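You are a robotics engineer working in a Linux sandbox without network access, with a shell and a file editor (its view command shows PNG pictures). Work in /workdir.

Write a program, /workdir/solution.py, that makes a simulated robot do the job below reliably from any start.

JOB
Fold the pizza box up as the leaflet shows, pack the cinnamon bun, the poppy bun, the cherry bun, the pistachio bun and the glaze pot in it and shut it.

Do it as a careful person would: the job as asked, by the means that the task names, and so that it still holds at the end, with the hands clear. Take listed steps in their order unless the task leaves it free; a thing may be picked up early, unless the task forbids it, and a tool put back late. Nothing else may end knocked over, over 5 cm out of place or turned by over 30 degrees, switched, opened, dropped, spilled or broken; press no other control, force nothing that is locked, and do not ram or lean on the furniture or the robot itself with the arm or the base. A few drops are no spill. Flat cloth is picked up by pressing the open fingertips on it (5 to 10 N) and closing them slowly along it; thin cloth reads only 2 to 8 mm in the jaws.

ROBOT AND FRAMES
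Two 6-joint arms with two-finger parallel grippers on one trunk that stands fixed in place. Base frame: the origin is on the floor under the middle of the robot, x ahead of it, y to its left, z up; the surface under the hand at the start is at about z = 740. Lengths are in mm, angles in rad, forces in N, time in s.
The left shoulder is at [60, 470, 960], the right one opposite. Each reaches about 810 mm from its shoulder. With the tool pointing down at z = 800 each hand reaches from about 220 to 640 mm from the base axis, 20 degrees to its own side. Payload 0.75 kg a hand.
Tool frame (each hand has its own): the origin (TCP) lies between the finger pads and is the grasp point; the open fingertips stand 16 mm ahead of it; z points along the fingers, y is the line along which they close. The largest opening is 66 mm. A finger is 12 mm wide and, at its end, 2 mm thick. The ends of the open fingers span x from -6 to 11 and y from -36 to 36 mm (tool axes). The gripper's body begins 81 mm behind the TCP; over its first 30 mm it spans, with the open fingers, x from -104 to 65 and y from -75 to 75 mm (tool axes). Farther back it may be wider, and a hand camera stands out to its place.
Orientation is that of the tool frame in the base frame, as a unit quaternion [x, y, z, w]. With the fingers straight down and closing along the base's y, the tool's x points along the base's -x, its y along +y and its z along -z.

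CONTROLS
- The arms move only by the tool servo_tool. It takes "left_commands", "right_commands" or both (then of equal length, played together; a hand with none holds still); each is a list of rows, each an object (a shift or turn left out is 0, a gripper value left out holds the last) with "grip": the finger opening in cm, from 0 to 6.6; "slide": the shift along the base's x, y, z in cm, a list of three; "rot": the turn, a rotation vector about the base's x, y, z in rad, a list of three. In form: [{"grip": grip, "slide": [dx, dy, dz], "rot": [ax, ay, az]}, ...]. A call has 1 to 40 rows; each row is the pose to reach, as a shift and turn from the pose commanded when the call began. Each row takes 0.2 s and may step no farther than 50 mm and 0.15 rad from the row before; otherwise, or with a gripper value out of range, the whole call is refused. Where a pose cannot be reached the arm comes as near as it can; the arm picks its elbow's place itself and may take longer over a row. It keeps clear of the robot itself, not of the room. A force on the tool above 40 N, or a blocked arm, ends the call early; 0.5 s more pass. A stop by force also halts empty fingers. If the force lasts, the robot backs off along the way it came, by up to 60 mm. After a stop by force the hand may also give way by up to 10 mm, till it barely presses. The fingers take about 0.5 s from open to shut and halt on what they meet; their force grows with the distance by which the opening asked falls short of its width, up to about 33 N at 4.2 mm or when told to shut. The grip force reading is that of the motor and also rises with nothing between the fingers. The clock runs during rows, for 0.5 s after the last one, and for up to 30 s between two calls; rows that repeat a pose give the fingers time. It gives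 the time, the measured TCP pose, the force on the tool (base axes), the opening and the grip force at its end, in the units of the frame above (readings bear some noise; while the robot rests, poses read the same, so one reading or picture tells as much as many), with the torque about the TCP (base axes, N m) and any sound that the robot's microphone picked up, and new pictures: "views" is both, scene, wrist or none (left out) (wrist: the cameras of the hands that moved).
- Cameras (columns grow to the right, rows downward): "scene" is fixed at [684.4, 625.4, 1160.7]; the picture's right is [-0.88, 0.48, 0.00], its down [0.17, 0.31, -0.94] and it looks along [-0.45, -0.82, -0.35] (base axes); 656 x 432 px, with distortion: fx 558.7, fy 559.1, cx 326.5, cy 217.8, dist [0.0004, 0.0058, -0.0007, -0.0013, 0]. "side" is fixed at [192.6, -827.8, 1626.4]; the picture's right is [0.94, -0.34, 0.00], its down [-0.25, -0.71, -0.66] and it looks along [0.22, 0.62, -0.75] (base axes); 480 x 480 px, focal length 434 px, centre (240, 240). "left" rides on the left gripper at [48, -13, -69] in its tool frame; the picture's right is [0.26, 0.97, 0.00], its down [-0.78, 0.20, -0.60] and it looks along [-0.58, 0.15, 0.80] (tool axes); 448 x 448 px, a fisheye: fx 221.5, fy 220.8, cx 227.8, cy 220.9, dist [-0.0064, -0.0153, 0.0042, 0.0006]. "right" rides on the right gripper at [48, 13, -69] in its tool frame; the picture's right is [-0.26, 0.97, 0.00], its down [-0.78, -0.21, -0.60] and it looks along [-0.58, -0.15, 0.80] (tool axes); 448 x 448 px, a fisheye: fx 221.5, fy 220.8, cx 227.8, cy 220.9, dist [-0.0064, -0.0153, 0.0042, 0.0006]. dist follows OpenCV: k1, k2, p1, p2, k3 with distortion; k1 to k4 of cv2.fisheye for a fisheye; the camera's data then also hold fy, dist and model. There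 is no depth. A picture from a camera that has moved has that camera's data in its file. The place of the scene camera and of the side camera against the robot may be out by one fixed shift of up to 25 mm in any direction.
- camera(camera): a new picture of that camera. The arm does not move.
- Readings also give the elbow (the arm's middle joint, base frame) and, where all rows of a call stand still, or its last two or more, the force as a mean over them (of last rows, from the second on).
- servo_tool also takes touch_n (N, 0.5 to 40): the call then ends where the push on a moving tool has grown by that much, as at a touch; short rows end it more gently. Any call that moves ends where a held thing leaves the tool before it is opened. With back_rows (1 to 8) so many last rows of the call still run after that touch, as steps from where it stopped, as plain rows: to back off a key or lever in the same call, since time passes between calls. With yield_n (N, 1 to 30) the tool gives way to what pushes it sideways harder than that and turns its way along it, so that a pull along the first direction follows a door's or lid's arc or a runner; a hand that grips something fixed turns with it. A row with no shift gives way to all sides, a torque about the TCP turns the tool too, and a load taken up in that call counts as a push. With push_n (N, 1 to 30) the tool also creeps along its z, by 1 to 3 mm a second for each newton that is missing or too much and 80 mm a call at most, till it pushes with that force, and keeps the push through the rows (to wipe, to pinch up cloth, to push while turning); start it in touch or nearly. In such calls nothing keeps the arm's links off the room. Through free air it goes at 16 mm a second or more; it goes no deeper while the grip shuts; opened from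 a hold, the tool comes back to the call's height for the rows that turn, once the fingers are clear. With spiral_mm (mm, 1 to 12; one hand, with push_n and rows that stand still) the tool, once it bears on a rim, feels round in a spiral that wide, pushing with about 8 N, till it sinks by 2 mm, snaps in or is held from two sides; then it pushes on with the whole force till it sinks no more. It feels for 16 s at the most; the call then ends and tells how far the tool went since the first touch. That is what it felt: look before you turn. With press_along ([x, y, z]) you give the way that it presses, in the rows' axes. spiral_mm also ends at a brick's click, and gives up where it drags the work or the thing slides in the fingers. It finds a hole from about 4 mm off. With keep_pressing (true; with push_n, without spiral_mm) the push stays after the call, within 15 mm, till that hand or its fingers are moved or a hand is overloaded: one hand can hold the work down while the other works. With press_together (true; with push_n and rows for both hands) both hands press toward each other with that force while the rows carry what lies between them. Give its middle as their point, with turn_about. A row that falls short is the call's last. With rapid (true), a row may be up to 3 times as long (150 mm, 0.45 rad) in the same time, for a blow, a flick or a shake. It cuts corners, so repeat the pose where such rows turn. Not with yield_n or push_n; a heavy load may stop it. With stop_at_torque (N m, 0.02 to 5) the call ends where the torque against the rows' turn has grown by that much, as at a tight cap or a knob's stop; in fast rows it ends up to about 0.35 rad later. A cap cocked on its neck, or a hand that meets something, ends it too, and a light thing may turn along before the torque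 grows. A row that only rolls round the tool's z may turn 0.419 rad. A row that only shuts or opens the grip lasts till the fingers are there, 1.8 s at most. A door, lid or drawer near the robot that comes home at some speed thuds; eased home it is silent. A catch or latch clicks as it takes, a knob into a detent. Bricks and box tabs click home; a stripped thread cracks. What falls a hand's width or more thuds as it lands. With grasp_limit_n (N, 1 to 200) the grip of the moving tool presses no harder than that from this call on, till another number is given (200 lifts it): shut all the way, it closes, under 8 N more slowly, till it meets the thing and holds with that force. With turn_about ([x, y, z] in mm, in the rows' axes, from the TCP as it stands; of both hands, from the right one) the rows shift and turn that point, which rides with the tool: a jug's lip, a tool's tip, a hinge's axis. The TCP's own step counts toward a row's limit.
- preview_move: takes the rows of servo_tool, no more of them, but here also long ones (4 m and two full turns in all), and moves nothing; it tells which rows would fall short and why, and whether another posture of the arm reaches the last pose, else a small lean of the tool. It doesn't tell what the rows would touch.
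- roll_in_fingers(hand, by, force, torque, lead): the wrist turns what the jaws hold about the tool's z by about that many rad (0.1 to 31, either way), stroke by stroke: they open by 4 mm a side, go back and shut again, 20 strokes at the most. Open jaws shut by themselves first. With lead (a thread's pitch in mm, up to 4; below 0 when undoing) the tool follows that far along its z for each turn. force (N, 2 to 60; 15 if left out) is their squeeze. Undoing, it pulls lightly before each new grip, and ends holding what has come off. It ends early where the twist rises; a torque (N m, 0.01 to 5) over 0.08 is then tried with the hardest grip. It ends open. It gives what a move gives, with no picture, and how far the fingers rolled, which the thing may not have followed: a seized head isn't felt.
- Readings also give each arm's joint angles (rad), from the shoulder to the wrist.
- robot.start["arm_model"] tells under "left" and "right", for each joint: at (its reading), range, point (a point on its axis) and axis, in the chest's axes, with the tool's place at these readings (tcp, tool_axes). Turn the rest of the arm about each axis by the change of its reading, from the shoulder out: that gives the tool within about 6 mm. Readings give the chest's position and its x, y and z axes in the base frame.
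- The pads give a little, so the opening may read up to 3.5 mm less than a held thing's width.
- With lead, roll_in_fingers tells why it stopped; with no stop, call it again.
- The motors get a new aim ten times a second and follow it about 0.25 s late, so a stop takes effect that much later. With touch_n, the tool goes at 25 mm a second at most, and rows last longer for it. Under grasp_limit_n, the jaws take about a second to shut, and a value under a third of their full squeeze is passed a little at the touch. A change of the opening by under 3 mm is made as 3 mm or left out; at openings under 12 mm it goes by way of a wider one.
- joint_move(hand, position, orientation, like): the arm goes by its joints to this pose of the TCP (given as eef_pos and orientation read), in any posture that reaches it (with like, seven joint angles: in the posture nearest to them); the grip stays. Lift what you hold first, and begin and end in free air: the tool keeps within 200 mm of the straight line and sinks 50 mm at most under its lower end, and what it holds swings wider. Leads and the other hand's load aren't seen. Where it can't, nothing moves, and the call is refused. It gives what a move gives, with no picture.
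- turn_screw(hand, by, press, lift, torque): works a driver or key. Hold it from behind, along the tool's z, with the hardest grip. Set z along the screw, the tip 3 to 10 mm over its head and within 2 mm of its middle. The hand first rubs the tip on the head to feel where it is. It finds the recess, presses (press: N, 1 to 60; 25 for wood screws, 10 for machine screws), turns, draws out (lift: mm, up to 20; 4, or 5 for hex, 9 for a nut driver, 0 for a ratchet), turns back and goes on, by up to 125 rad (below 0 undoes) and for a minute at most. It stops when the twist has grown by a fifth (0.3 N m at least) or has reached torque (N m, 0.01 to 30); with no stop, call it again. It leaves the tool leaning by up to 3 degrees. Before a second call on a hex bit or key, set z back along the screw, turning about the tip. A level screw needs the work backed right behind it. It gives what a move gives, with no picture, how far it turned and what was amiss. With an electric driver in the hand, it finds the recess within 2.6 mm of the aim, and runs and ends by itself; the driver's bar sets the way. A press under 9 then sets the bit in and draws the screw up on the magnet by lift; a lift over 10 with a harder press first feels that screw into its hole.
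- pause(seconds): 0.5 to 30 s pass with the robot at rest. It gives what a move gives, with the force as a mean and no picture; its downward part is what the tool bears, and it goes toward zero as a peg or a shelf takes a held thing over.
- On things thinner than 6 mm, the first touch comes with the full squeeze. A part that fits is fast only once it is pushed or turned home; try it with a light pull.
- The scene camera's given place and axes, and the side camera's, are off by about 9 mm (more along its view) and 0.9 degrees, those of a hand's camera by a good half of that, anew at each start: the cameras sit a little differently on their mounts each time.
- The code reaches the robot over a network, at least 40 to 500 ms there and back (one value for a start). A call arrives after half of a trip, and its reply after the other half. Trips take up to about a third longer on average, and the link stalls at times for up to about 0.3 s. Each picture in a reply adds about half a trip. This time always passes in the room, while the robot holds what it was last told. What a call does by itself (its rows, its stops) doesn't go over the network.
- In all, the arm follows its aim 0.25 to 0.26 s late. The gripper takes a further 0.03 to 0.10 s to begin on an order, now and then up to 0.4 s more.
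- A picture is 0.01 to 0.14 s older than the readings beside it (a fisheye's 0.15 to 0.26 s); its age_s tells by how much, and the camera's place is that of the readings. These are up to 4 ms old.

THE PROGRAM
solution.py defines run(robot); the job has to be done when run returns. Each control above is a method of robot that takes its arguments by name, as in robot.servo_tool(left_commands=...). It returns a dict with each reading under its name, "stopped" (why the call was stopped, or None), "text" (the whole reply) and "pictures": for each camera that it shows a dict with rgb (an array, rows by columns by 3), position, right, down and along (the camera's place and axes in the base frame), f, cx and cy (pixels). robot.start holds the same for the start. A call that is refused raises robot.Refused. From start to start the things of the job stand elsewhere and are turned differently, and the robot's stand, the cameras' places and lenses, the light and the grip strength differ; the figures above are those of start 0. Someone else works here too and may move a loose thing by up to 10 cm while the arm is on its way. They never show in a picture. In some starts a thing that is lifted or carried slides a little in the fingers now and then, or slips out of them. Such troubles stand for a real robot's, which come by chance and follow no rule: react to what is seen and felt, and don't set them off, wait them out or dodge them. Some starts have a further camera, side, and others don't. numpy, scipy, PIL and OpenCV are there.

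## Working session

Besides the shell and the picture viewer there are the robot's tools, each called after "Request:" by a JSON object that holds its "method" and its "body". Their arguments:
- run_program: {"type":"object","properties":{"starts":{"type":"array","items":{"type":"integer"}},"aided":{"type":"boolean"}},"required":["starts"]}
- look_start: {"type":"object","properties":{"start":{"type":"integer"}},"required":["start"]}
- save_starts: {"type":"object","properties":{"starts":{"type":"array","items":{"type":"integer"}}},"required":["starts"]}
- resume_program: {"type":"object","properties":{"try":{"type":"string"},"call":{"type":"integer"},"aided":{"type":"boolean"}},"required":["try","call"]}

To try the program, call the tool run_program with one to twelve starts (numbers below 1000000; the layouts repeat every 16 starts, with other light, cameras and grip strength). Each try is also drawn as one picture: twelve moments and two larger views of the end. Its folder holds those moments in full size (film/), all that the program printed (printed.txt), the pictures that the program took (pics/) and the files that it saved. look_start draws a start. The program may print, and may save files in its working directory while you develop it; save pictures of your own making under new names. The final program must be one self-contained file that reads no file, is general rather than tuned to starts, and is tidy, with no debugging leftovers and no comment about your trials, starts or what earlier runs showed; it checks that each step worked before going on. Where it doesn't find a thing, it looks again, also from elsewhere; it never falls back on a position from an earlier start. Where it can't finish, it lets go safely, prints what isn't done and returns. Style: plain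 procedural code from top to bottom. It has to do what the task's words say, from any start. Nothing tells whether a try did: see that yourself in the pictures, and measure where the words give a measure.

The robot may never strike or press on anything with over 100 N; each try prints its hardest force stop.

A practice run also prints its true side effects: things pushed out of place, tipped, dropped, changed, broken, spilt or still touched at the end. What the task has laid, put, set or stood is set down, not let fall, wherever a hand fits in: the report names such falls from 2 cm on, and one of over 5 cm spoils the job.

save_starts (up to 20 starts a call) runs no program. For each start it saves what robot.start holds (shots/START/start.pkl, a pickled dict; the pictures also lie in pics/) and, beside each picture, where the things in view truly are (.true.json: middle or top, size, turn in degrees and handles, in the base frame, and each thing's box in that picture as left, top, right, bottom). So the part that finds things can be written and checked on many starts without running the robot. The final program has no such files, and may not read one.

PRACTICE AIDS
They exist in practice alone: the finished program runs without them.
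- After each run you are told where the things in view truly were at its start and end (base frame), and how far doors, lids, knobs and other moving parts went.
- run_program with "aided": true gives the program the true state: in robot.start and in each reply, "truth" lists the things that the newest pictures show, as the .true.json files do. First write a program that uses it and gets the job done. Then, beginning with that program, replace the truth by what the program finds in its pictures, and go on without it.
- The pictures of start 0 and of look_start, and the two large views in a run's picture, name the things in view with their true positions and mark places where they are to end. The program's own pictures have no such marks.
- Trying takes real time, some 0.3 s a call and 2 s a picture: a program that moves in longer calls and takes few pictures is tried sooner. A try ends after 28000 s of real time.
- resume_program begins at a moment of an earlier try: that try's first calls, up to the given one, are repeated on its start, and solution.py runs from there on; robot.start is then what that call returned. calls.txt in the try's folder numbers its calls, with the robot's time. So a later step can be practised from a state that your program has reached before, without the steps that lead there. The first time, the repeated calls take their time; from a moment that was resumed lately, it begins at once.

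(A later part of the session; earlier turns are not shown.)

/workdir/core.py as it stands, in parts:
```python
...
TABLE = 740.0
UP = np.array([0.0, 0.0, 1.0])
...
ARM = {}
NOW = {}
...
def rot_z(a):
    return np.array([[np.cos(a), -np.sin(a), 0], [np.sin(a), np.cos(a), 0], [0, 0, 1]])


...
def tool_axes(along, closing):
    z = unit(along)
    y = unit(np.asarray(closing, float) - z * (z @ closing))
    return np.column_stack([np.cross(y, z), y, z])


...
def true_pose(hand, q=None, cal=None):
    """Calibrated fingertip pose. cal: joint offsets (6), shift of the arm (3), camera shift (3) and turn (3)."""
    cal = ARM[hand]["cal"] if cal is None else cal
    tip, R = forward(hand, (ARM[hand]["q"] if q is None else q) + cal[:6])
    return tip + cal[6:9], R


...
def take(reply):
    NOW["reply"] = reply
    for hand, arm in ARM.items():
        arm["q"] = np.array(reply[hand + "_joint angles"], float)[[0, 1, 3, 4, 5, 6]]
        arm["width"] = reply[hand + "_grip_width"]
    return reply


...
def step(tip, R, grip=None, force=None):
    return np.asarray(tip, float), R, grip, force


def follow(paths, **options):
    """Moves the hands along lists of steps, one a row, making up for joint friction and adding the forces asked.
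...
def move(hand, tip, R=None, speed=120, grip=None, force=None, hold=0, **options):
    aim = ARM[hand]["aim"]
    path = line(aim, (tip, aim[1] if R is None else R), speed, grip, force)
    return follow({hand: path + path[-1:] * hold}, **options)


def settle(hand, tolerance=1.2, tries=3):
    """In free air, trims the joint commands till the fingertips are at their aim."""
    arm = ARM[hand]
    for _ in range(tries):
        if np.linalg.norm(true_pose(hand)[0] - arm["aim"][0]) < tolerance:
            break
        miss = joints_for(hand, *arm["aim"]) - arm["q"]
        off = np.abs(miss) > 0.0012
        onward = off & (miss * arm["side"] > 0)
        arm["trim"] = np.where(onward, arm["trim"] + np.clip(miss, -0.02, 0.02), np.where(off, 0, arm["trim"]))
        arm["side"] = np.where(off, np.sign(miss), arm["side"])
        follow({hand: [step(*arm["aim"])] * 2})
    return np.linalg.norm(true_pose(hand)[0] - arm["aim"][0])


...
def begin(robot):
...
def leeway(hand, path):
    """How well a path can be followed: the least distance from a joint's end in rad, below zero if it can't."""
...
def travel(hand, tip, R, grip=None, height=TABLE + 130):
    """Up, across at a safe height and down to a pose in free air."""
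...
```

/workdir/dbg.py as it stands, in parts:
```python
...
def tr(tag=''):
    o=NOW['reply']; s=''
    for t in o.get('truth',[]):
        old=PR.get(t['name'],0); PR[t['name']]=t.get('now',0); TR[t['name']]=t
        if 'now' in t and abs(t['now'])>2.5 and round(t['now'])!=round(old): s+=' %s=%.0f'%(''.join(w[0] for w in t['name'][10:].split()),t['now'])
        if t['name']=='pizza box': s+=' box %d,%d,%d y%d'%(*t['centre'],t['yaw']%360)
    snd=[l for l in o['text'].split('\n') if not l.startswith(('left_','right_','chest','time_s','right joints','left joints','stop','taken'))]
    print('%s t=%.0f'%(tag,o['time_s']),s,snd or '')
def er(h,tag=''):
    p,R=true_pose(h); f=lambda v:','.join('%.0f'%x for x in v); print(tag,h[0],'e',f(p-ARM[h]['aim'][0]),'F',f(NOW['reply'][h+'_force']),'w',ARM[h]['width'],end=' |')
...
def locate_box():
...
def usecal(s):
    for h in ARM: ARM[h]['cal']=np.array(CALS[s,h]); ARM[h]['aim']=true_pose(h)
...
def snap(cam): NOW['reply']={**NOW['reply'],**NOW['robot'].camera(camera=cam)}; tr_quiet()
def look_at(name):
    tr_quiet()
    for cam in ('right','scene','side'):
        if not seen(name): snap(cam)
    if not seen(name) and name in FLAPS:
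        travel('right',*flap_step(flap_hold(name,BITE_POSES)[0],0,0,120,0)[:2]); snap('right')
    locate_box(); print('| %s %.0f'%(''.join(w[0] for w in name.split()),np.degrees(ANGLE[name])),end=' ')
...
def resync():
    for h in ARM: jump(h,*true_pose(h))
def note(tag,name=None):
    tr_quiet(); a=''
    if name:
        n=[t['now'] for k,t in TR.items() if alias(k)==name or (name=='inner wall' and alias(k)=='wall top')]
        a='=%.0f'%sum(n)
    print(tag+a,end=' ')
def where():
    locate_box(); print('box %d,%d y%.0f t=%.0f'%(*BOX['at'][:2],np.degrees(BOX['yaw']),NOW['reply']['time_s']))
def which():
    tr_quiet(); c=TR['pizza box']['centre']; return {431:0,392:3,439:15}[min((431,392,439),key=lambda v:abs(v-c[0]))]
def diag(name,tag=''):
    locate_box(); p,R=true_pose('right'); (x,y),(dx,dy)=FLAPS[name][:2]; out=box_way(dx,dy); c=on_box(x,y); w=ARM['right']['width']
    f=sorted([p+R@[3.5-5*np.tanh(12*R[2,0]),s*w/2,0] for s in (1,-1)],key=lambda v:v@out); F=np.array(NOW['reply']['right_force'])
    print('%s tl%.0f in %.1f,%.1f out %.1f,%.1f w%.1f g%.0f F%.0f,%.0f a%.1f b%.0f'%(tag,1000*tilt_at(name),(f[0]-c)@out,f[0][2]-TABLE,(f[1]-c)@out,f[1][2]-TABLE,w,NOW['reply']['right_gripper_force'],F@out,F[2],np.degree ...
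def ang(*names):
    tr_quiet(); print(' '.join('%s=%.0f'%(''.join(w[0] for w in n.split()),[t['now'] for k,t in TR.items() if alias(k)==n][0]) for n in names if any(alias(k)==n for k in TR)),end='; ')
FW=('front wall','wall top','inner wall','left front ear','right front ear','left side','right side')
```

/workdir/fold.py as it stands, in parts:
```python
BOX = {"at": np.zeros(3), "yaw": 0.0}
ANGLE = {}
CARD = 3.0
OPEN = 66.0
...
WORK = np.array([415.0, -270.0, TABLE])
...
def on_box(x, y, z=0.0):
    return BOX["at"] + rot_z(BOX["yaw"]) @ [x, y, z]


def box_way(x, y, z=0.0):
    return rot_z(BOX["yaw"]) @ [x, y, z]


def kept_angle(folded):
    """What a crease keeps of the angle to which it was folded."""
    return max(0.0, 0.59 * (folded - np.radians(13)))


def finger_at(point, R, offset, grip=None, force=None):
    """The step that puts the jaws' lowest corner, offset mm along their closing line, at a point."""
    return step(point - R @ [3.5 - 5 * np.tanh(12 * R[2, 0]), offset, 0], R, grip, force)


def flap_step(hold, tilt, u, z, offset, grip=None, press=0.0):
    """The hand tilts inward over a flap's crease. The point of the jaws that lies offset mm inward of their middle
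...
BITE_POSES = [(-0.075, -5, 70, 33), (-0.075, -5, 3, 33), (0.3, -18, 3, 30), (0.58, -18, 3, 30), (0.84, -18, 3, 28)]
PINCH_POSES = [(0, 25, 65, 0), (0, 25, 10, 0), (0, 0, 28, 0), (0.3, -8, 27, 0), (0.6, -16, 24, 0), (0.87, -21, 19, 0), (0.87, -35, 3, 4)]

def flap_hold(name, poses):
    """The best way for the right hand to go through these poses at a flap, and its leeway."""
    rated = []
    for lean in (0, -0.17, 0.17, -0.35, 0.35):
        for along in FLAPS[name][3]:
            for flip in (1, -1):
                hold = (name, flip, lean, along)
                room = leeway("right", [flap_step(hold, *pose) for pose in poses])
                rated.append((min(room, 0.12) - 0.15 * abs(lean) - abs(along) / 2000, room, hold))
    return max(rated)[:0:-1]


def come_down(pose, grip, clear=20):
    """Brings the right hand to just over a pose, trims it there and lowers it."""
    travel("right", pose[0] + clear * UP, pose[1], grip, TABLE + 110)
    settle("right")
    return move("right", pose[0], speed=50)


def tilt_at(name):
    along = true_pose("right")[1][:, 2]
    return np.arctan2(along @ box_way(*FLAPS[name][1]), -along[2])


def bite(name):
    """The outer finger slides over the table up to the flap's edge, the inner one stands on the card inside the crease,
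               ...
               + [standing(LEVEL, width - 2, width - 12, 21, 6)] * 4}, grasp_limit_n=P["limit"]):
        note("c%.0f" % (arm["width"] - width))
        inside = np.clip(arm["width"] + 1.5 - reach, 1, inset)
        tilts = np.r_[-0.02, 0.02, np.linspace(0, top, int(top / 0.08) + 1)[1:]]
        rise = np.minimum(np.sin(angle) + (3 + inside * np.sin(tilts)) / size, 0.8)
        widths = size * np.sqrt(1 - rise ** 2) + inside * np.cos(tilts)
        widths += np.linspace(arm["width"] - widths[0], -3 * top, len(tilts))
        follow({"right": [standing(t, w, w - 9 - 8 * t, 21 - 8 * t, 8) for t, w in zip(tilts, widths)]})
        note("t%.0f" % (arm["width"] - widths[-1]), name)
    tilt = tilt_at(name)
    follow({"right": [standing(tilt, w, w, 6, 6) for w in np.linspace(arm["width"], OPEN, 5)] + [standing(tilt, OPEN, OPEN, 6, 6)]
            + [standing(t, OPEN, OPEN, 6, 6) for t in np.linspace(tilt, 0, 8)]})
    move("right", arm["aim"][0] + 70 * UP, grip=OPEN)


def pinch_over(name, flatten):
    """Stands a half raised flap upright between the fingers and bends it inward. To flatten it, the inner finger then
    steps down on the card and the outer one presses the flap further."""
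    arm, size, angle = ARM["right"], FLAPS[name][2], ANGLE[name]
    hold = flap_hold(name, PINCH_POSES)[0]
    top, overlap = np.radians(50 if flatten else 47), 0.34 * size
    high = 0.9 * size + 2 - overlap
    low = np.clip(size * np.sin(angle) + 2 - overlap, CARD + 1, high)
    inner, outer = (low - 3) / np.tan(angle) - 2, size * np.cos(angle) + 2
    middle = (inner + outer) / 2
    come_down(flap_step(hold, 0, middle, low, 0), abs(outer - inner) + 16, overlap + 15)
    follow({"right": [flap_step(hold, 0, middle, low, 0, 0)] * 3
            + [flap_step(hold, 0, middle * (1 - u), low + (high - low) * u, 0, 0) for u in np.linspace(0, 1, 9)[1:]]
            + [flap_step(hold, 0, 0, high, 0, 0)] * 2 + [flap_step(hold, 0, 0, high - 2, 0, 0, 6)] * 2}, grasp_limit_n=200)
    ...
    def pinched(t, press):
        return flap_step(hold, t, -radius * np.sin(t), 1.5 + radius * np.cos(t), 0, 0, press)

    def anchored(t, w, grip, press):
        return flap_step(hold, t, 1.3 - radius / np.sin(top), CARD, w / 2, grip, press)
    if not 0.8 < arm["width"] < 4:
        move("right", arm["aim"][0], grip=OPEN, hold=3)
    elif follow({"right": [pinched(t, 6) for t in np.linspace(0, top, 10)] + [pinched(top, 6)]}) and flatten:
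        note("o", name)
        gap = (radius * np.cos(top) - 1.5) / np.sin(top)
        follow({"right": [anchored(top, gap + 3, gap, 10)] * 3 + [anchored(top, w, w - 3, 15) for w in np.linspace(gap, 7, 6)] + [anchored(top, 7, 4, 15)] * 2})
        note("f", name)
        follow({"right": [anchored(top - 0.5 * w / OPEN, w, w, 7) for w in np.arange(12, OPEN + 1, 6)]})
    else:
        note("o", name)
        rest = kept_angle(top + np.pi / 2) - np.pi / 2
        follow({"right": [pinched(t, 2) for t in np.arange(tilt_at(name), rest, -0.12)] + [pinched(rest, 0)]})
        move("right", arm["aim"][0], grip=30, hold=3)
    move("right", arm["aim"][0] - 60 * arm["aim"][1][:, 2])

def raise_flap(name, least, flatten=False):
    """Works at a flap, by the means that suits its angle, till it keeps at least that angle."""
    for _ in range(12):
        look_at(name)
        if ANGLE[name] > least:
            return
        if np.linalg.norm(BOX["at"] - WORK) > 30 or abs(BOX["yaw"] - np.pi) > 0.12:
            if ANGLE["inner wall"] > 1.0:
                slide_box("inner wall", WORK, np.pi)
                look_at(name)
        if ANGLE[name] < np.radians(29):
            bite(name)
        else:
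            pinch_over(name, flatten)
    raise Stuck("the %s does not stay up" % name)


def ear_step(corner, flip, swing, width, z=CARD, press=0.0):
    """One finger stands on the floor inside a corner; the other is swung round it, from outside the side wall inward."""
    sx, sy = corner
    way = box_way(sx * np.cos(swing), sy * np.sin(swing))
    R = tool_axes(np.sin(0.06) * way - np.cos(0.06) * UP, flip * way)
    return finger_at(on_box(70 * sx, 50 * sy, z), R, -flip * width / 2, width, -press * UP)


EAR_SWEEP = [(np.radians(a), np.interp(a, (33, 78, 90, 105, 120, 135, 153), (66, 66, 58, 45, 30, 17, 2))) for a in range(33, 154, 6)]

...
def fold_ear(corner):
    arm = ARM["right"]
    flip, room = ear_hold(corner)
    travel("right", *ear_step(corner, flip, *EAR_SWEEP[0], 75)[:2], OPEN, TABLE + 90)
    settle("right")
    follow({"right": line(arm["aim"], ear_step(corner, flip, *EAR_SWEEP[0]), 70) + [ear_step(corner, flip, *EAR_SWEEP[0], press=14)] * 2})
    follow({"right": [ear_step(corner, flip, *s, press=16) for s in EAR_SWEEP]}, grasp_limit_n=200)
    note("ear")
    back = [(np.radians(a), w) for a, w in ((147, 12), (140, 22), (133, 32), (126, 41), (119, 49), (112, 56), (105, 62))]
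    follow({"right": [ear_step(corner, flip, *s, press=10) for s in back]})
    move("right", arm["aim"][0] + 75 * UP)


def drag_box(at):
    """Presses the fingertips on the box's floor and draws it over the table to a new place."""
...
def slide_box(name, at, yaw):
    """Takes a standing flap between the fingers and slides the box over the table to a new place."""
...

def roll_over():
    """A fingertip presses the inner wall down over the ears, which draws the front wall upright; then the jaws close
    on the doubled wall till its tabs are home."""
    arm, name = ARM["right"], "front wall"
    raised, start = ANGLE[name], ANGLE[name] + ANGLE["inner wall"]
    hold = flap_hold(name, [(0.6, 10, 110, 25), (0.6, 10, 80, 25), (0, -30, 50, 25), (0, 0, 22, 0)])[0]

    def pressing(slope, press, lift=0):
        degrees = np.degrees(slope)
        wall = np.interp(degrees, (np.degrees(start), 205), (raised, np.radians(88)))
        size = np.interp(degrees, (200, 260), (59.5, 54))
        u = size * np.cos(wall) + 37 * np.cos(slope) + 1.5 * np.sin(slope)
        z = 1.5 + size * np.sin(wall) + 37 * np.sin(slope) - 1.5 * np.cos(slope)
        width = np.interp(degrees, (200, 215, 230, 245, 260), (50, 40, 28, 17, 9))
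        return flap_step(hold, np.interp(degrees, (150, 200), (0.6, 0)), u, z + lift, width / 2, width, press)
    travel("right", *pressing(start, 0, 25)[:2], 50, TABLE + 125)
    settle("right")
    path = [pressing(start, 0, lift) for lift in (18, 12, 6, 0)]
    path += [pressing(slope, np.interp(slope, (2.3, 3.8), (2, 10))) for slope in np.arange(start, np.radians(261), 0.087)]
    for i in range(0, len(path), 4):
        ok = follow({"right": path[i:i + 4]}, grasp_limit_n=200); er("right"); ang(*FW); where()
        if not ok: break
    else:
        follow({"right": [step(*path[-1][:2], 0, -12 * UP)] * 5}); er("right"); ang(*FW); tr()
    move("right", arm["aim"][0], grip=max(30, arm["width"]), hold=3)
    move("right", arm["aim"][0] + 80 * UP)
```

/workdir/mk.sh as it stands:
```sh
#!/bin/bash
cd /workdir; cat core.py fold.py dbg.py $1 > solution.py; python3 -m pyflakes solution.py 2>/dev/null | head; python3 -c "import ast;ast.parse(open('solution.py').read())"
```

Request:
{"method": "resume_program", "body": {"try": "029_start3", "call": 284, "aided": true}}

```text
start 3: the program ran to its end; ended at 904 s after 119 calls; force stops 2, the hardest at 53 N; side effects: none; picture: runs/032_start3/film.png
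truly, at the start (base frame, mm): pizza box middle [392.0, -210.0, 741.0], turned -167.0 degrees; cinnamon bun middle [327.0, 106.0, 762.0]; pizza box inside top [392.0, -212.0, 743.0], turned -167.0 degrees; poppy bun middle [328.0, 196.0, 762.0]; cherry bun middle [418.0, 105.0, 762.0]; pistachio bun middle [418.0, 195.0, 762.0]; glaze pot middle [507.0, 105.0, 764.0], turned -90.0 degrees; dark serving board middle [418.0, 150.0, 745.0], turned -90.0 degrees; pizza box right side middle [277.0, -237.0, 741.0], turned to 0.0 degrees (shut 90.0, open 0.0); pizza box right front ear middle [249.0, -118.0, 741.0], turned to -0.0 degrees (shut 90.0, open 0.0); pizza box inner wall middle [350.0, -33.0, 741.0], turned to 0.0 degrees (shut 90.0, open 0.0); pizza box front wall middle [364.0, -90.0, 741.0], turned to -0.0 degrees (shut 90.0, open 0.0); pizza box wall top middle [357.0, -61.0, 741.0], turned to -0.0 degrees (shut 90.0, open 0.0); pizza box right back ear middle [305.0, -357.0, 741.0], turned to 0.0 degrees (shut 90.0, open 0.0); pizza box left front ear middle [479.0, -64.0, 741.0], turned to -0.0 degrees (shut 90.0, open 0.0); pizza box left side middle [507.0, -183.0, 741.0], turned to 0.0 degrees (shut 90.0, open 0.0)
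truly, at the end (base frame, mm): pizza box middle [372.0, -330.0, 741.0], turned 160.0 degrees; cinnamon bun middle [327.0, 106.0, 762.0]; pizza box inside top [372.0, -332.0, 743.0], turned 160.0 degrees; poppy bun middle [328.0, 196.0, 762.0]; cherry bun middle [418.0, 105.0, 762.0]; pistachio bun middle [418.0, 195.0, 762.0]; glaze pot middle [507.0, 105.0, 764.0], turned -90.0 degrees; pizza box inner wall middle [410.0, -226.0, 802.0], turned to 88.0 degrees (shut 90.0, open 0.0); pizza box wall top middle [417.0, -206.0, 786.0], turned to 10.5 degrees (shut 90.0, open 0.0); pizza box front wall middle [411.0, -224.0, 762.0], turned to 51.1 degrees (shut 90.0, open 0.0); pizza box left front ear middle [468.0, -261.0, 772.0], turned to 81.6 degrees (shut 90.0, open 0.0); pizza box right front ear middle [342.0, -216.0, 773.0], turned to 82.1 degrees (shut 90.0, open 0.0); pizza box left side middle [462.0, -362.0, 768.0], turned to 82.1 degrees (shut 90.0, open 0.0); pizza box right side middle [282.0, -298.0, 768.0], turned to 80.2 degrees (shut 90.0, open 0.0); pizza box left back ear middle [402.0, -449.0, 772.0], turned to 73.7 degrees (shut 90.0, open 0.0); pizza box right back ear middle [276.0, -400.0, 773.0], turned to 81.0 degrees (shut 90.0, open 0.0)
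truly, parts that move: pizza box right side turns from 90 (shut) to 0 (open) degrees: 0 at the start, 0 to 141.3 on the way, 80.2 at the end; pizza box right front ear turns from 90 (shut) to 0 (open) degrees: -0 at the start, -11 to 142.6 on the way, 82.1 at the end; pizza box inner wall turns from 90 (shut) to 0 (open) degrees: 0 at the start, 0 to 148.6 on the way, 88 at the end; pizza box front wall turns from 90 (shut) to 0 (open) degrees: -0 at the start, -1.5 to 100.4 on the way, 51.1 at the end; pizza box wall top turns from 90 (shut) to 0 (open) degrees: -0 at the start, -0 to 23.6 on the way, 10.5 at the end; pizza box right back ear turns from 90 (shut) to 0 (open) degrees: 0 at the start, -11.2 to 148.6 on the way, 81 at the end; pizza box left front ear turns from 90 (shut) to 0 (open) degrees: -0 at the start, -13 to 144.7 on the way, 81.6 at the end; pizza box left side turns from 90 (shut) to 0 (open) degrees: 0 at the start, 0 to 142.8 on the way, 82.1 at the end
| rs 70 r2.0=91 o=138 SHORT ['stopped in row 9 (right hand): the force on the tool passed its limit at 40 N (the readings are from after the stop); the commanded pose is now the me']
f=141 fw=0 wt=8 iw=83 lfe=-0 rfe=-1 ls=69 rs=80 rbe=-0 lbe=-1; box 431,-273 y176 t=681
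| ls 69 r2.0=90 o=138 f=143 fw=0 wt=8 iw=83 lfe=-1 rfe=-1 ls=82 rs=79 rbe=-0 lbe=-1; box 424,-270 y175 t=708
box 412,-269 y179 t=720
| lfe -1 ear | rfe -1 ear | rbe -0 ear SHORT ['stopped in row 1 (right hand): the held thing left the tool; the commanded pose is now the measured one']
| lbe -1 ear fw=0 wt=7 iw=85 lfe=77 rfe=73 ls=75 rs=74 rbe=82 lbe=75; box 384,-290 y157 t=797
| fw 0 c-1 t-7=47 fw=22 wt=10 iw=88 lfe=77 rfe=73 ls=75 rs=74; box 379,-301 y158 t=831
| fw 22 c-5 t-8=74 fw=40 wt=10 iw=82 lfe=78 rfe=73 ls=75 rs=73; box 375,-314 y158 t=860
| fw 40 c-11 t-12=100 fw=51 wt=10 iw=71 lfe=80 rfe=78 ls=73 rs=73; box 368,-333 y159 t=882
| fw 51  r e 4,-3,1 F 2,1,5 w 48.7 |fw=48 wt=10 iw=78 lfe=80 rfe=78 ls=73 rs=73; box 368,-333 y159 t=891
 r e 1,-0,-2 F 10,5,-6 w 48.7 |fw=51 wt=10 iw=90 lfe=80 rfe=78 ls=73 rs=73; box 367,-333 y160 t=893
 r e 1,2,4 F -8,-4,5 w 48.4 |fw=58 wt=10 iw=91 lfe=85 rfe=85 ls=72 rs=72; box 366,-335 y160 t=894
 r e 2,4,10 F -13,-7,19 w 48.7 |fw=66 wt=10 iw=91 lfe=97 rfe=97 ls=73 rs=73; box 366,-335 y160 t=896
 r e 4,-1,8 F -4,-3,22 w 46.8 |fw=92 wt=10 iw=90 lfe=141 rfe=142 ls=89 rs=89; box 375,-322 y160 t=898
SHORT ['stopped in row 5 (right hand): the force on the tool passed its limit at 53 N (the readings are from after the stop); the commanded pose is now the me']
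 r e 0,0,0 F -2,0,4 w 53.2 |fw=92 wt=9 iw=92 lfe=141 rfe=142 ls=90 rs=90; box 374,-324 y160 t=900
```

```bash
cd /workdir && cat > tmp/r.py <<'E'
def cyc(name,hold_s,n):
    arm=ARM['right']; look_at(name); size,angle=53,ANGLE[name]
    hold=flap_hold(name,PINCH_POSES)[0]; top=np.radians(49); high=31.7
    mid=27/np.tan(angle)
    come_down(flap_step(hold,0,mid,high,0),36,35)
    follow({'right':[flap_step(hold,0,mid,high,0,0)]*3+[flap_step(hold,0,mid*(1-u),high,0,0) for u in (.25,.5,.75,1,1)]+[flap_step(hold,0,0,high-2,0,0,6)]*2},grasp_limit_n=200)
    radius=true_pose('right')[0][2]-TABLE-1.5
    def pinched(t,press,g=0): return flap_step(hold,t,-radius*np.sin(t),1.5+radius*np.cos(t),0,g,press)
    for i in range(n):
        follow({'right':[pinched(t,6) for t in np.linspace(0,top,10)]+[pinched(top,6)]}); note('o',name)
        if hold_s: take(NOW['robot'].pause(seconds=hold_s)); note('h',name)
        follow({'right':[pinched(t,2) for t in np.linspace(top,0.12,7)]})
        move('right',arm['aim'][0],grip=40,hold=3); note('rel',name)
        take(NOW['robot'].pause(seconds=4)); note('4s',name)
        if i<n-1: follow({'right':[pinched(0,0,40)]*2+[pinched(0,0,0)]*4+[pinched(0,6)]*2})
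    move('right',arm['aim'][0]+60*UP); note('up',name); where()
def run(robot):
    begin(robot); usecal(3); resync(); snap('scene'); snap('right'); locate_box()
    cyc('right side',0,5)
    cyc('left side',25,2)
    take(robot.pause(seconds=25)); snap('scene'); ang(*FW)
E
./mk.sh tmp/r.py
```

```text
(no output)
```

Request:
{"method": "resume_program", "body": {"try": "029_start3", "call": 284, "aided": true}}

```text
start 3: the program ran to its end; ended at 862 s after 57 calls; force stops 0; side effects: none; picture: runs/033_start3/film.png
truly, at the start (base frame, mm): pizza box middle [392.0, -210.0, 741.0], turned -167.0 degrees; cinnamon bun middle [327.0, 106.0, 762.0]; pizza box inside top [392.0, -212.0, 743.0], turned -167.0 degrees; poppy bun middle [328.0, 196.0, 762.0]; cherry bun middle [418.0, 105.0, 762.0]; pistachio bun middle [418.0, 195.0, 762.0]; glaze pot middle [507.0, 105.0, 764.0], turned -90.0 degrees; dark serving board middle [418.0, 150.0, 745.0], turned -90.0 degrees; pizza box right side middle [277.0, -237.0, 741.0], turned to 0.0 degrees (shut 90.0, open 0.0); pizza box right front ear middle [249.0, -118.0, 741.0], turned to -0.0 degrees (shut 90.0, open 0.0); pizza box inner wall middle [350.0, -33.0, 741.0], turned to 0.0 degrees (shut 90.0, open 0.0); pizza box front wall middle [364.0, -90.0, 741.0], turned to -0.0 degrees (shut 90.0, open 0.0); pizza box wall top middle [357.0, -61.0, 741.0], turned to -0.0 degrees (shut 90.0, open 0.0); pizza box right back ear middle [305.0, -357.0, 741.0], turned to 0.0 degrees (shut 90.0, open 0.0); pizza box left front ear middle [479.0, -64.0, 741.0], turned to -0.0 degrees (shut 90.0, open 0.0); pizza box left side middle [507.0, -183.0, 741.0], turned to 0.0 degrees (shut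 90.0, open 0.0)
truly, at the end (base frame, mm): pizza box middle [410.0, -275.0, 742.0], turned 177.0 degrees; cinnamon bun middle [327.0, 106.0, 762.0]; pizza box inside top [410.0, -277.0, 743.0], turned 177.0 degrees; poppy bun middle [328.0, 196.0, 762.0]; cherry bun middle [418.0, 105.0, 762.0]; pistachio bun middle [418.0, 195.0, 762.0]; glaze pot middle [507.0, 105.0, 764.0], turned -90.0 degrees; pizza box left side middle [505.0, -279.0, 768.0], turned to 82.7 degrees (shut 90.0, open 0.0); pizza box left front ear middle [511.0, -157.0, 768.0], turned to -1.1 degrees (shut 90.0, open 0.0); pizza box front wall middle [416.0, -152.0, 742.0], turned to 1.0 degrees (shut 90.0, open 0.0); pizza box inner wall middle [417.0, -120.0, 770.0], turned to 82.6 degrees (shut 90.0, open 0.0); pizza box wall top middle [417.0, -122.0, 743.0], turned to 8.3 degrees (shut 90.0, open 0.0); pizza box left back ear middle [500.0, -402.0, 768.0], turned to -0.8 degrees (shut 90.0, open 0.0); pizza box right side middle [315.0, -271.0, 768.0], turned to 80.5 degrees (shut 90.0, open 0.0); pizza box right front ear middle [320.0, -148.0, 768.0], turned to -1.0 degrees (shut 90.0, open 0.0); pizza box back wall middle [405.0, -398.0, 742.0], turned to -0.0 degrees (shut 90.0, open 0.0)
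truly, parts that move: pizza box right side turns from 90 (shut) to 0 (open) degrees: 0 at the start, 0 to 138.1 on the way, 80.5 at the end; pizza box right front ear turns from 90 (shut) to 0 (open) degrees: -0 at the start, -3.2 to -0 on the way, -1 at the end; pizza box inner wall turns from 90 (shut) to 0 (open) degrees: 0 at the start, 0 to 82.6 on the way, 82.6 at the end; pizza box front wall turns from 90 (shut) to 0 (open) degrees: -0 at the start, -0 to 1.1 on the way, 1 at the end; pizza box wall top turns from 90 (shut) to 0 (open) degrees: -0 at the start, -0 to 8.3 on the way, 8.3 at the end; pizza box right back ear turns from 90 (shut) to 0 (open) degrees: 0 at the start, -3.2 to 0 on the way, -1 at the end; pizza box left front ear turns from 90 (shut) to 0 (open) degrees: -0 at the start, -6.3 to -0 on the way, -1.1 at the end; pizza box left side turns from 90 (shut) to 0 (open) degrees: 0 at the start, 0 to 138.8 on the way, 82.7 at the end
| rs 70 o=138 rel=76 4s=76 o=138 rel=79 4s=79 o=138 rel=80 4s=80 o=138 rel=81 4s=81 o=138 rel=81 4s=81 up=81 box 412,-272 y178 t=742
| ls 69 o=137 h=139 rel=83 4s=83 o=137 h=139 rel=83 4s=83 up=83 box 410,-275 y177 t=836
fw=1 wt=8 iw=83 lfe=-1 rfe=-1 ls=83 rs=80;
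```

```bash
cd /workdir
python3 - <<'E'
s=open('fold.py').read()
s=s.replace('on_box(70 * sx, 50 * sy, z)','on_box(65 * sx, 62 * sy, z)')
s=s.replace('''np.interp(a, (33, 78, 90, 105, 120, 135, 153), (66, 66, 58, 45, 30, 17, 2))) for a in range(33, 154, 6)]''',
'''np.interp(a, (27, 60, 75, 90, 115, 141), (66, 66, 57, 45, 25, 2))) for a in range(27, 142, 6)]''')
s=s.replace('((147, 12), (140, 22), (133, 32), (126, 41), (119, 49), (112, 56), (105, 62))','((135, 12), (129, 21), (123, 30), (117, 38), (111, 45), (105, 52))')
s=s.replace('''    note("ear")
''','''    wait(5); note("ear")
''')
s=s.replace('''        note("t%.0f" % (arm["width"] - widths[-1]), name)''','''        wait(4); note("t%.0f" % (arm["width"] - widths[-1]), name)''')
s=s.replace('''        note("f", name)''','''        wait(5); note("f", name)''')
s=s.replace('''        note("o", name)
        rest = kept_angle(top + np.pi / 2) - np.pi / 2
        follow({"right": [pinched(t, 2) for t in np.arange(tilt_at(name), rest, -0.12)] + [pinched(rest, 0)]})''','''        wait(7); note("o", name)
        follow({"right": [pinched(t, 2) for t in np.linspace(tilt_at(name), 0.1, 7)]})''')
s=s.replace('np.radians(50 if flatten else 47)','np.radians(50 if flatten else 52)')
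open('fold.py','w').write(s)
c=open('core.py').read()
c=c.replace('''def settle(hand''','''def wait(seconds):
    return take(NOW["robot"].pause(seconds=seconds))


def settle(hand''')
open('core.py','w').write(c)
E
cat > tmp/r.py <<'E'
def run(robot):
    begin(robot); usecal(3); resync(); snap('scene'); snap('right'); locate_box()
    for n in ('right side','left side'):
        look_at(n); pinch_over(n,False); ang(*FW); where()
    for c,n in (((-1,-1),'left front ear'),((1,-1),'right front ear'),((1,1),'right back ear'),((-1,1),'left back ear')):
        look_at(n); fold_ear(c); ang('left side','right side',n); where()
    for i in range(5):
        look_at('front wall')
        if ANGLE['front wall']>np.radians(56): break
        bite('front wall'); ang(*FW); where()
    roll_over()
    snap('scene'); snap('right')
E
./mk.sh tmp/r.py
```

```text
(no output)
```

Request:
{"method": "resume_program", "body": {"try": "029_start3", "call": 284, "aided": true}}

```text
start 3: the program ran to its end; ended at 948 s after 118 calls; force stops 0; side effects: none; picture: runs/034_start3/film.png
truly, at the start (base frame, mm): pizza box middle [392.0, -210.0, 741.0], turned -167.0 degrees; cinnamon bun middle [327.0, 106.0, 762.0]; pizza box inside top [392.0, -212.0, 743.0], turned -167.0 degrees; poppy bun middle [328.0, 196.0, 762.0]; cherry bun middle [418.0, 105.0, 762.0]; pistachio bun middle [418.0, 195.0, 762.0]; glaze pot middle [507.0, 105.0, 764.0], turned -90.0 degrees; dark serving board middle [418.0, 150.0, 745.0], turned -90.0 degrees; pizza box right side middle [277.0, -237.0, 741.0], turned to 0.0 degrees (shut 90.0, open 0.0); pizza box right front ear middle [249.0, -118.0, 741.0], turned to -0.0 degrees (shut 90.0, open 0.0); pizza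 box inner wall middle [350.0, -33.0, 741.0], turned to 0.0 degrees (shut 90.0, open 0.0); pizza box front wall middle [364.0, -90.0, 741.0], turned to -0.0 degrees (shut 90.0, open 0.0); pizza box wall top middle [357.0, -61.0, 741.0], turned to -0.0 degrees (shut 90.0, open 0.0); pizza box right back ear middle [305.0, -357.0, 741.0], turned to 0.0 degrees (shut 90.0, open 0.0); pizza box left front ear middle [479.0, -64.0, 741.0], turned to -0.0 degrees (shut 90.0, open 0.0); pizza box left side middle [507.0, -183.0, 741.0], turned to 0.0 degrees (shut 90.0, open 0.0)
truly, at the end (base frame, mm): pizza box middle [358.0, -384.0, 742.0], turned 160.0 degrees; cinnamon bun middle [327.0, 106.0, 762.0]; pizza box inside top [358.0, -386.0, 743.0], turned 160.0 degrees; poppy bun middle [328.0, 196.0, 762.0]; cherry bun middle [418.0, 105.0, 762.0]; pistachio bun middle [418.0, 195.0, 762.0]; glaze pot middle [507.0, 105.0, 764.0], turned -90.0 degrees; pizza box inner wall middle [406.0, -250.0, 784.0], turned to 87.6 degrees (shut 90.0, open 0.0); pizza box wall top middle [409.0, -243.0, 758.0], turned to 10.5 degrees (shut 90.0, open 0.0); pizza box front wall middle [399.0, -269.0, 749.0], turned to 16.7 degrees (shut 90.0, open 0.0); pizza box right front ear middle [326.0, -272.0, 773.0], turned to 85.4 degrees (shut 90.0, open 0.0); pizza box left front ear middle [460.0, -320.0, 777.0], turned to 86.4 degrees (shut 90.0, open 0.0); pizza box right side middle [267.0, -352.0, 768.0], turned to 78.7 degrees (shut 90.0, open 0.0); pizza box left side middle [454.0, -418.0, 766.0], turned to 68.2 degrees (shut 90.0, open 0.0); pizza box left back ear middle [396.0, -502.0, 777.0], turned to 80.4 degrees (shut 90.0, open 0.0); pizza box right back ear middle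 [261.0, -455.0, 773.0], turned to 77.4 degrees (shut 90.0, open 0.0)
truly, parts that move: pizza box right side turns from 90 (shut) to 0 (open) degrees: 0 at the start, 0 to 141.3 on the way, 78.7 at the end; pizza box right front ear turns from 90 (shut) to 0 (open) degrees: -0 at the start, -10.8 to 147.7 on the way, 85.4 at the end; pizza box inner wall turns from 90 (shut) to 0 (open) degrees: 0 at the start, 0 to 147.4 on the way, 87.6 at the end; pizza box front wall turns from 90 (shut) to 0 (open) degrees: -0 at the start, -0 to 104.5 on the way, 16.7 at the end; pizza box wall top turns from 90 (shut) to 0 (open) degrees: -0 at the start, -0 to 15.5 on the way, 10.5 at the end; pizza box right back ear turns from 90 (shut) to 0 (open) degrees: 0 at the start, -11 to 134.6 on the way, 77.4 at the end; pizza box left front ear turns from 90 (shut) to 0 (open) degrees: -0 at the start, -10.5 to 147.7 on the way, 86.4 at the end; pizza box left side turns from 90 (shut) to 0 (open) degrees: 0 at the start, 0 to 141.1 on the way, 68.2 at the end
| rs 70 r2.0=91 o=141 fw=0 wt=8 iw=83 lfe=-0 rfe=-1 ls=70 rs=84; box 411,-274 y178 t=687
| ls 70 r2.0=90 o=141 fw=1 wt=8 iw=83 lfe=-1 rfe=-1 ls=84 rs=83; box 410,-275 y177 t=719
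| lfe -1 ear ls=76 rs=83 lfe=79; box 413,-282 y181 t=746
| rfe -1 ear ls=76 rs=81 rfe=66; box 383,-323 y158 t=771
| rbe -1 ear ls=76 rs=83 rbe=79; box 382,-314 y159 t=795
| lbe -1 ear ls=79 rs=83 lbe=82; box 385,-317 y159 t=821
| fw 0 c-1 t-5=47 fw=23 wt=10 iw=88 lfe=78 rfe=66 ls=79 rs=74; box 379,-328 y159 t=861
| fw 23 c-4 t-10=79 fw=44 wt=10 iw=77 lfe=79 rfe=69 ls=78 rs=72; box 371,-341 y160 t=895
| fw 44 c-11 t-15=104 fw=56 wt=8 iw=70 lfe=87 rfe=86 ls=68 rs=68; box 363,-363 y161 t=918
| fw 56  r e 1,-1,1 F 2,-1,4 w 49.8 |fw=52 wt=8 iw=70 lfe=87 rfe=86 ls=68 rs=68; box 368,-353 y160 t=924
 r e -2,-2,-3 F 10,4,-5 w 49.8 |fw=52 wt=8 iw=70 lfe=87 rfe=86 ls=68 rs=68; box 368,-353 y160 t=926
 r e -3,-2,-3 F -9,-5,0 w 49.8 |fw=52 wt=8 iw=70 lfe=87 rfe=86 ls=68 rs=68; box 368,-353 y160 t=927
 r e -2,1,1 F -9,-5,6 w 50.1 |fw=47 wt=10 iw=95 lfe=87 rfe=82 ls=68 rs=69; box 368,-353 y160 t=929
 r e 0,-1,-2 F 4,3,7 w 43.7 |fw=20 wt=12 iw=115 lfe=87 rfe=79 ls=68 rs=79; box 361,-381 y160 t=931
 r e -1,-2,-3 F 2,1,5 w 27.7 |fw=16 wt=15 iw=136 lfe=87 rfe=85 ls=68 rs=79; box 359,-386 y160 t=934
 r e -3,-4,-3 F -8,-7,5 w 14.8 |fw=7 wt=16 iw=146 lfe=86 rfe=85 ls=68 rs=79; box 358,-387 y161 t=935
 r e -2,-3,-2 F -9,-8,8 w 10.4 |fw=0 wt=15 iw=147 lfe=86 rfe=85 ls=68 rs=79; box 358,-384 y160 t=937
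 r e -1,-2,-2 F -7,-5,9 w 9.0 |fw=0 wt=14 iw=147 lfe=86 rfe=85 ls=68 rs=79;  t=944  box 359,-382,742 y160 iw=147 wt=14 rfe=85 lfe=86 rs=79 ls=68 rbe=78 lbe=80
```

```bash
cd /workdir
python3 - <<'E'
s=open('fold.py').read()
s=s.replace('''def flap_hold(name, poses):
    """The best way for the right hand to go''','''def flap_hold(name, poses, hand="right"):
    """The best way for a hand to go''').replace('room = leeway("right", [flap_step(hold, *pose) for pose in poses])','room = leeway(hand, [flap_step(hold, *pose) for pose in poses])')
s=s.replace('''            if ANGLE["inner wall"] > 1.0:
                slide_box("inner wall", WORK, np.pi)
                look_at(name)
''','''            if ANGLE["right side"] > 1.0:
                slide_box("right side", WORK, np.pi)
                look_at(name)
''')
s=s.replace('np.radians(50 if flatten else 52)','np.radians(50 if flatten else 55 if name == "inner wall" else 52)')
s=s[:s.index('def roll_over')]+'''def hold_floor(y, press):
    """The right hand's fingertips hold the box's floor down, the hand leaning back over the lid."""
    rated = []
    for lean in (0.5, 0.35):
        R = tool_axes(box_way(0, -np.sin(lean), -np.cos(lean)), box_way(1, 0))
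        R = R if R[:, 0] @ box_way(0, -1) > 0 else R @ rot_z(np.pi)
        pose = finger_at(on_box(0, y, CARD), R, 0, 40, -press * UP)
        rated.append((min(leeway("right", [pose]), 0.1) + lean / 10, pose))
    pose = max(rated, key=lambda r: r[0])[1]
    come_down(pose, 40, 30)
    follow({"right": [pose] * 3})


def roll_over():
    """While the right hand holds the floor, the left hand's outer finger brings the front wall upright. Its inner finger
    then folds the inner wall down over the ears, and the jaws close on the doubled wall till its tabs are home."""
    arm, name, slant = ARM["left"], "front wall", 0.6
    hold = flap_hold(name, [(slant, 0, 0, 0)] and [(-slant, 45, 90, -33), (-slant, 40, 30, -33), (-slant, 0, 47, -33), (-0.3, 0, 44, -20), (0, 0, 22, 0)], "left")[0]
    print(hold)

    def ploughing(wall, gap=0, back=0):
        offset = 2 + gap + max(0, 10 * np.sin(wall + slant - np.pi / 2))
        u = 59.8 * np.cos(wall) + (back - 10) * np.sin(slant) + offset * np.cos(slant)
        z = 1.5 + 59.8 * np.sin(wall) + (back - 10) * np.cos(slant) - offset * np.sin(slant)
        return flap_step(hold, -slant, u, z, -OPEN / 2, OPEN)

    def folding(slope):
        degrees = np.degrees(slope)
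        tilt = np.interp(degrees, (165, 215), (slant, 0))
        u = np.interp(degrees, (210, 270), (0, -6.5)) + 37 * np.cos(slope) + 1.5 * np.sin(slope)
        z = np.interp(degrees, (210, 270), (61.3, 57)) + 37 * np.sin(slope) - 1.5 * np.cos(slope)
        width = (1.5 - u) / np.cos(tilt)
        return flap_step(hold, -tilt, u, z, width / 2, width, np.interp(degrees, (165, 220), (0, 8)))
    start = ANGLE[name]
    hold_floor(5, 18); er("right")
    travel("left", *ploughing(start, 7, 65)[:2], OPEN, TABLE + 130)
    settle("left")
    move("left", ploughing(start, 7)[0], speed=60); ang(*FW); where()
    path = [ploughing(wall) for wall in np.linspace(start, np.pi / 2, 11)] + [ploughing(np.pi / 2)]
    path += [folding(np.radians(165))] * 2 + [folding(slope) for slope in np.radians(np.arange(170, 266, 5))]
    for i in range(0, len(path), 4):
        ok = follow({"left": path[i:i + 4]}, grasp_limit_n=200); er("left"); ang(*FW); where()
        if i in (8, 20): snap("scene")
        if not ok: break
    else:
        follow({"left": [step(*path[-1][:2], 0, -10 * UP)] * 5}); er("left"); ang(*FW); tr()
        wait(4)
    move("left", arm["aim"][0], grip=max(30, arm["width"]), hold=3)
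    move("left", arm["aim"][0] + 80 * UP)
    move("right", ARM["right"]["aim"][0] - 80 * ARM["right"]["aim"][1][:, 2])
'''
s=s.replace('[(slant, 0, 0, 0)] and ','')
open('fold.py','w').write(s)
E
cat > tmp/r.py <<'E'
def run(robot):
    begin(robot); usecal(which()); locate_box()
    drag_box(np.array([415,-285,TABLE])); where()
    for n in ('right side','left side'):
        raise_flap(n,np.radians(80)); where()
    slide_box('right side',WORK,np.pi); where()
    for c,n in (((-1,-1),'left front ear'),((1,-1),'right front ear'),((1,1),'right back ear'),((-1,1),'left back ear')):
        look_at(n); fold_ear(c); ang('left side','right side',n); where()
    raise_flap('inner wall',np.radians(82)); ang(*FW); where()
    for i in range(5):
        look_at('front wall')
        if ANGLE['front wall']>np.radians(35): break
        bite('front wall'); ang(*FW); where()
    slide_box('right side',np.array([400,-75,TABLE]),np.pi); where()
    snap('scene')
E
./mk.sh tmp/r.py
```

```text
(no output)
```

Request:
{"method": "run_program", "body": {"starts": [3], "aided": true}}

```text
start 3: the program crashed; ended at 512 s after 185 calls; force stops 0; side effects: none; picture: runs/035_start3/film.png
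truly, at the start (base frame, mm): pizza box middle [392.0, -210.0, 741.0], turned -167.0 degrees; cinnamon bun middle [327.0, 106.0, 762.0]; pizza box inside top [392.0, -212.0, 743.0], turned -167.0 degrees; poppy bun middle [328.0, 196.0, 762.0]; cherry bun middle [418.0, 105.0, 762.0]; pistachio bun middle [418.0, 195.0, 762.0]; glaze pot middle [507.0, 105.0, 764.0], turned -90.0 degrees; dark serving board middle [418.0, 150.0, 745.0], turned -90.0 degrees; pizza box right side middle [277.0, -237.0, 741.0], turned to 0.0 degrees (shut 90.0, open 0.0); pizza box right front ear middle [249.0, -118.0, 741.0], turned to -0.0 degrees (shut 90.0, open 0.0); pizza box inner wall middle [350.0, -33.0, 741.0], turned to 0.0 degrees (shut 90.0, open 0.0); pizza box front wall middle [364.0, -90.0, 741.0], turned to -0.0 degrees (shut 90.0, open 0.0); pizza box wall top middle [357.0, -61.0, 741.0], turned to -0.0 degrees (shut 90.0, open 0.0); pizza box right back ear middle [305.0, -357.0, 741.0], turned to 0.0 degrees (shut 90.0, open 0.0); pizza box left front ear middle [479.0, -64.0, 741.0], turned to -0.0 degrees (shut 90.0, open 0.0); pizza box left side middle [507.0, -183.0, 741.0], turned to 0.0 degrees (shut 90.0, open 0.0)
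truly, at the end (base frame, mm): pizza box middle [393.0, -276.0, 741.0], turned 179.0 degrees; cinnamon bun middle [327.0, 106.0, 762.0]; pizza box inside top [393.0, -278.0, 743.0], turned 179.0 degrees; poppy bun middle [328.0, 196.0, 762.0]; cherry bun middle [418.0, 105.0, 762.0]; pistachio bun middle [418.0, 195.0, 762.0]; glaze pot middle [507.0, 105.0, 764.0], turned -90.0 degrees; pizza box left side middle [511.0, -278.0, 742.0], turned to 0.0 degrees (shut 90.0, open 0.0); pizza box left front ear middle [513.0, -155.0, 742.0], turned to 0.1 degrees (shut 90.0, open 0.0); pizza box left back ear middle [509.0, -400.0, 742.0], turned to 0.1 degrees (shut 90.0, open 0.0); pizza box front wall middle [395.0, -153.0, 742.0], turned to 0.1 degrees (shut 90.0, open 0.0); pizza box back wall middle [391.0, -399.0, 742.0], turned to 0.0 degrees (shut 90.0, open 0.0); pizza box wall top middle [395.0, -123.0, 742.0], turned to -0.0 degrees (shut 90.0, open 0.0); pizza box right side middle [298.0, -275.0, 768.0], turned to 82.1 degrees (shut 90.0, open 0.0); pizza box inner wall middle [396.0, -94.0, 742.0], turned to -0.0 degrees (shut 90.0, open 0.0); pizza box right front ear middle [299.0, -152.0, 768.0], turned to -0.7 degrees (shut 90.0, open 0.0)
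truly, parts that move: pizza box right side turns from 90 (shut) to 0 (open) degrees: 0 at the start, 0 to 140.8 on the way, 82.1 at the end; pizza box right front ear turns from 90 (shut) to 0 (open) degrees: -0 at the start, -9.9 to -0 on the way, -0.7 at the end; pizza box inner wall turns from 90 (shut) to 0 (open) degrees: 0 at the start, 0 to 0 on the way, -0 at the end; pizza box front wall turns from 90 (shut) to 0 (open) degrees: -0 at the start, -0 to 0.3 on the way, 0.1 at the end; pizza box wall top turns from 90 (shut) to 0 (open) degrees: -0 at the start, -0.1 to -0 on the way, -0 at the end; pizza box right back ear turns from 90 (shut) to 0 (open) degrees: 0 at the start, -10.1 to 0.3 on the way, -0.8 at the end; pizza box left front ear turns from 90 (shut) to 0 (open) degrees: -0 at the start, -0 to 0.2 on the way, 0.1 at the end; pizza box left side turns from 90 (shut) to 0 (open) degrees: 0 at the start, 0 to 2.2 on the way, 0 at the end
box 410,-273 y193 t=13
| rs 0 c-0 t-17=0 | rs 0 c-0 t-15=26 SHORT ['stopped in row 1 (right hand): the held thing left the tool; the commanded pose is now the measured one']
| rs 26 c-10 t-12=84 | rs 47 r2.0=90 o=141 | rs 83 box 461,-263 y188 t=127
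| ls 1 | ls 1 c-0 t-16=0 | ls -0 c-0 t-17=0 | ls 0 c-1 t-17=1 | ls 1 c-1 t-17=1 | ls 0 c-1 t-18=1 | ls 0 | ls 0 c-0 t-18=1 | ls 0 c-1 t-17=1 | ls 1 c-0 t-17=1 | ls 0 c-1 t-15=1 | ls 1 | ls 1 c-0 t-16=1 | ls 0 c-1 t-18=1 | ls 0 c-1 t-16=1 Traceback (most recent call last):
  File "<frozen runpy>", line 203, in _run_module_as_main
  File "<frozen runpy>", line 88, in _run_code
  File "solution.py", line 633, in run
    raise_flap(n,np.radians(80)); where()
    ~~~~~~~~~~^^^^^^^^^^^^^^^^^^
  File "solution.py", line 431, in raise_flap
    raise Stuck("the %s does not stay up" % name)
<run_path>.Stuck: the left side does not stay up
```

```bash
cd /workdir && tail -2 runs/035_start3/calls.txt; cat > tmp/r.py <<'E'
def run(robot):
    begin(robot); usecal(3); resync(); snap('scene'); snap('right'); locate_box()
    name='left side'; arm=ARM['right']
    for lv in (-0.038,-0.055):
        look_at(name); hold=flap_hold(name,BITE_POSES)[0]; print(hold)
        reach=53; width=66; inset=13
        B=dict(BOX)
        def sliding(u,press):
            BOX.update(B); return flap_step(hold,-0.075,reach+u,0,-width/2,width,press)
        def standing(tilt,w,grip,press,sh):
            BOX.update(B); return flap_step(hold,tilt,-inset-sh,CARD,w/2,grip,press)
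        come_down(sliding(8,3),width,15); diag(name,'down')
        follow({'right':[sliding(u,3) for u in (8,8,5,2,-1,-4,-5)]}); diag(name,'slid')
        follow({'right':[standing(lv,width,width,p,5) for p in (10,20)]}); diag(name,'stand')
        follow({'right':[standing(lv,width-2,width-12,21,6)]*4},grasp_limit_n=11); diag(name,'cl')
        for t in (-0.02,0.02,0.08):
            follow({'right':[standing(t,width-2,width-12,21,8)]}); diag(name,'t')
        follow({'right':[standing(0,66,66,5,8)]*2}); move('right',arm['aim'][0]+50*UP)
E
./mk.sh tmp/r.py
```

```text
184 510.1 s servo_tool
185 511.7 s servo_tool
```

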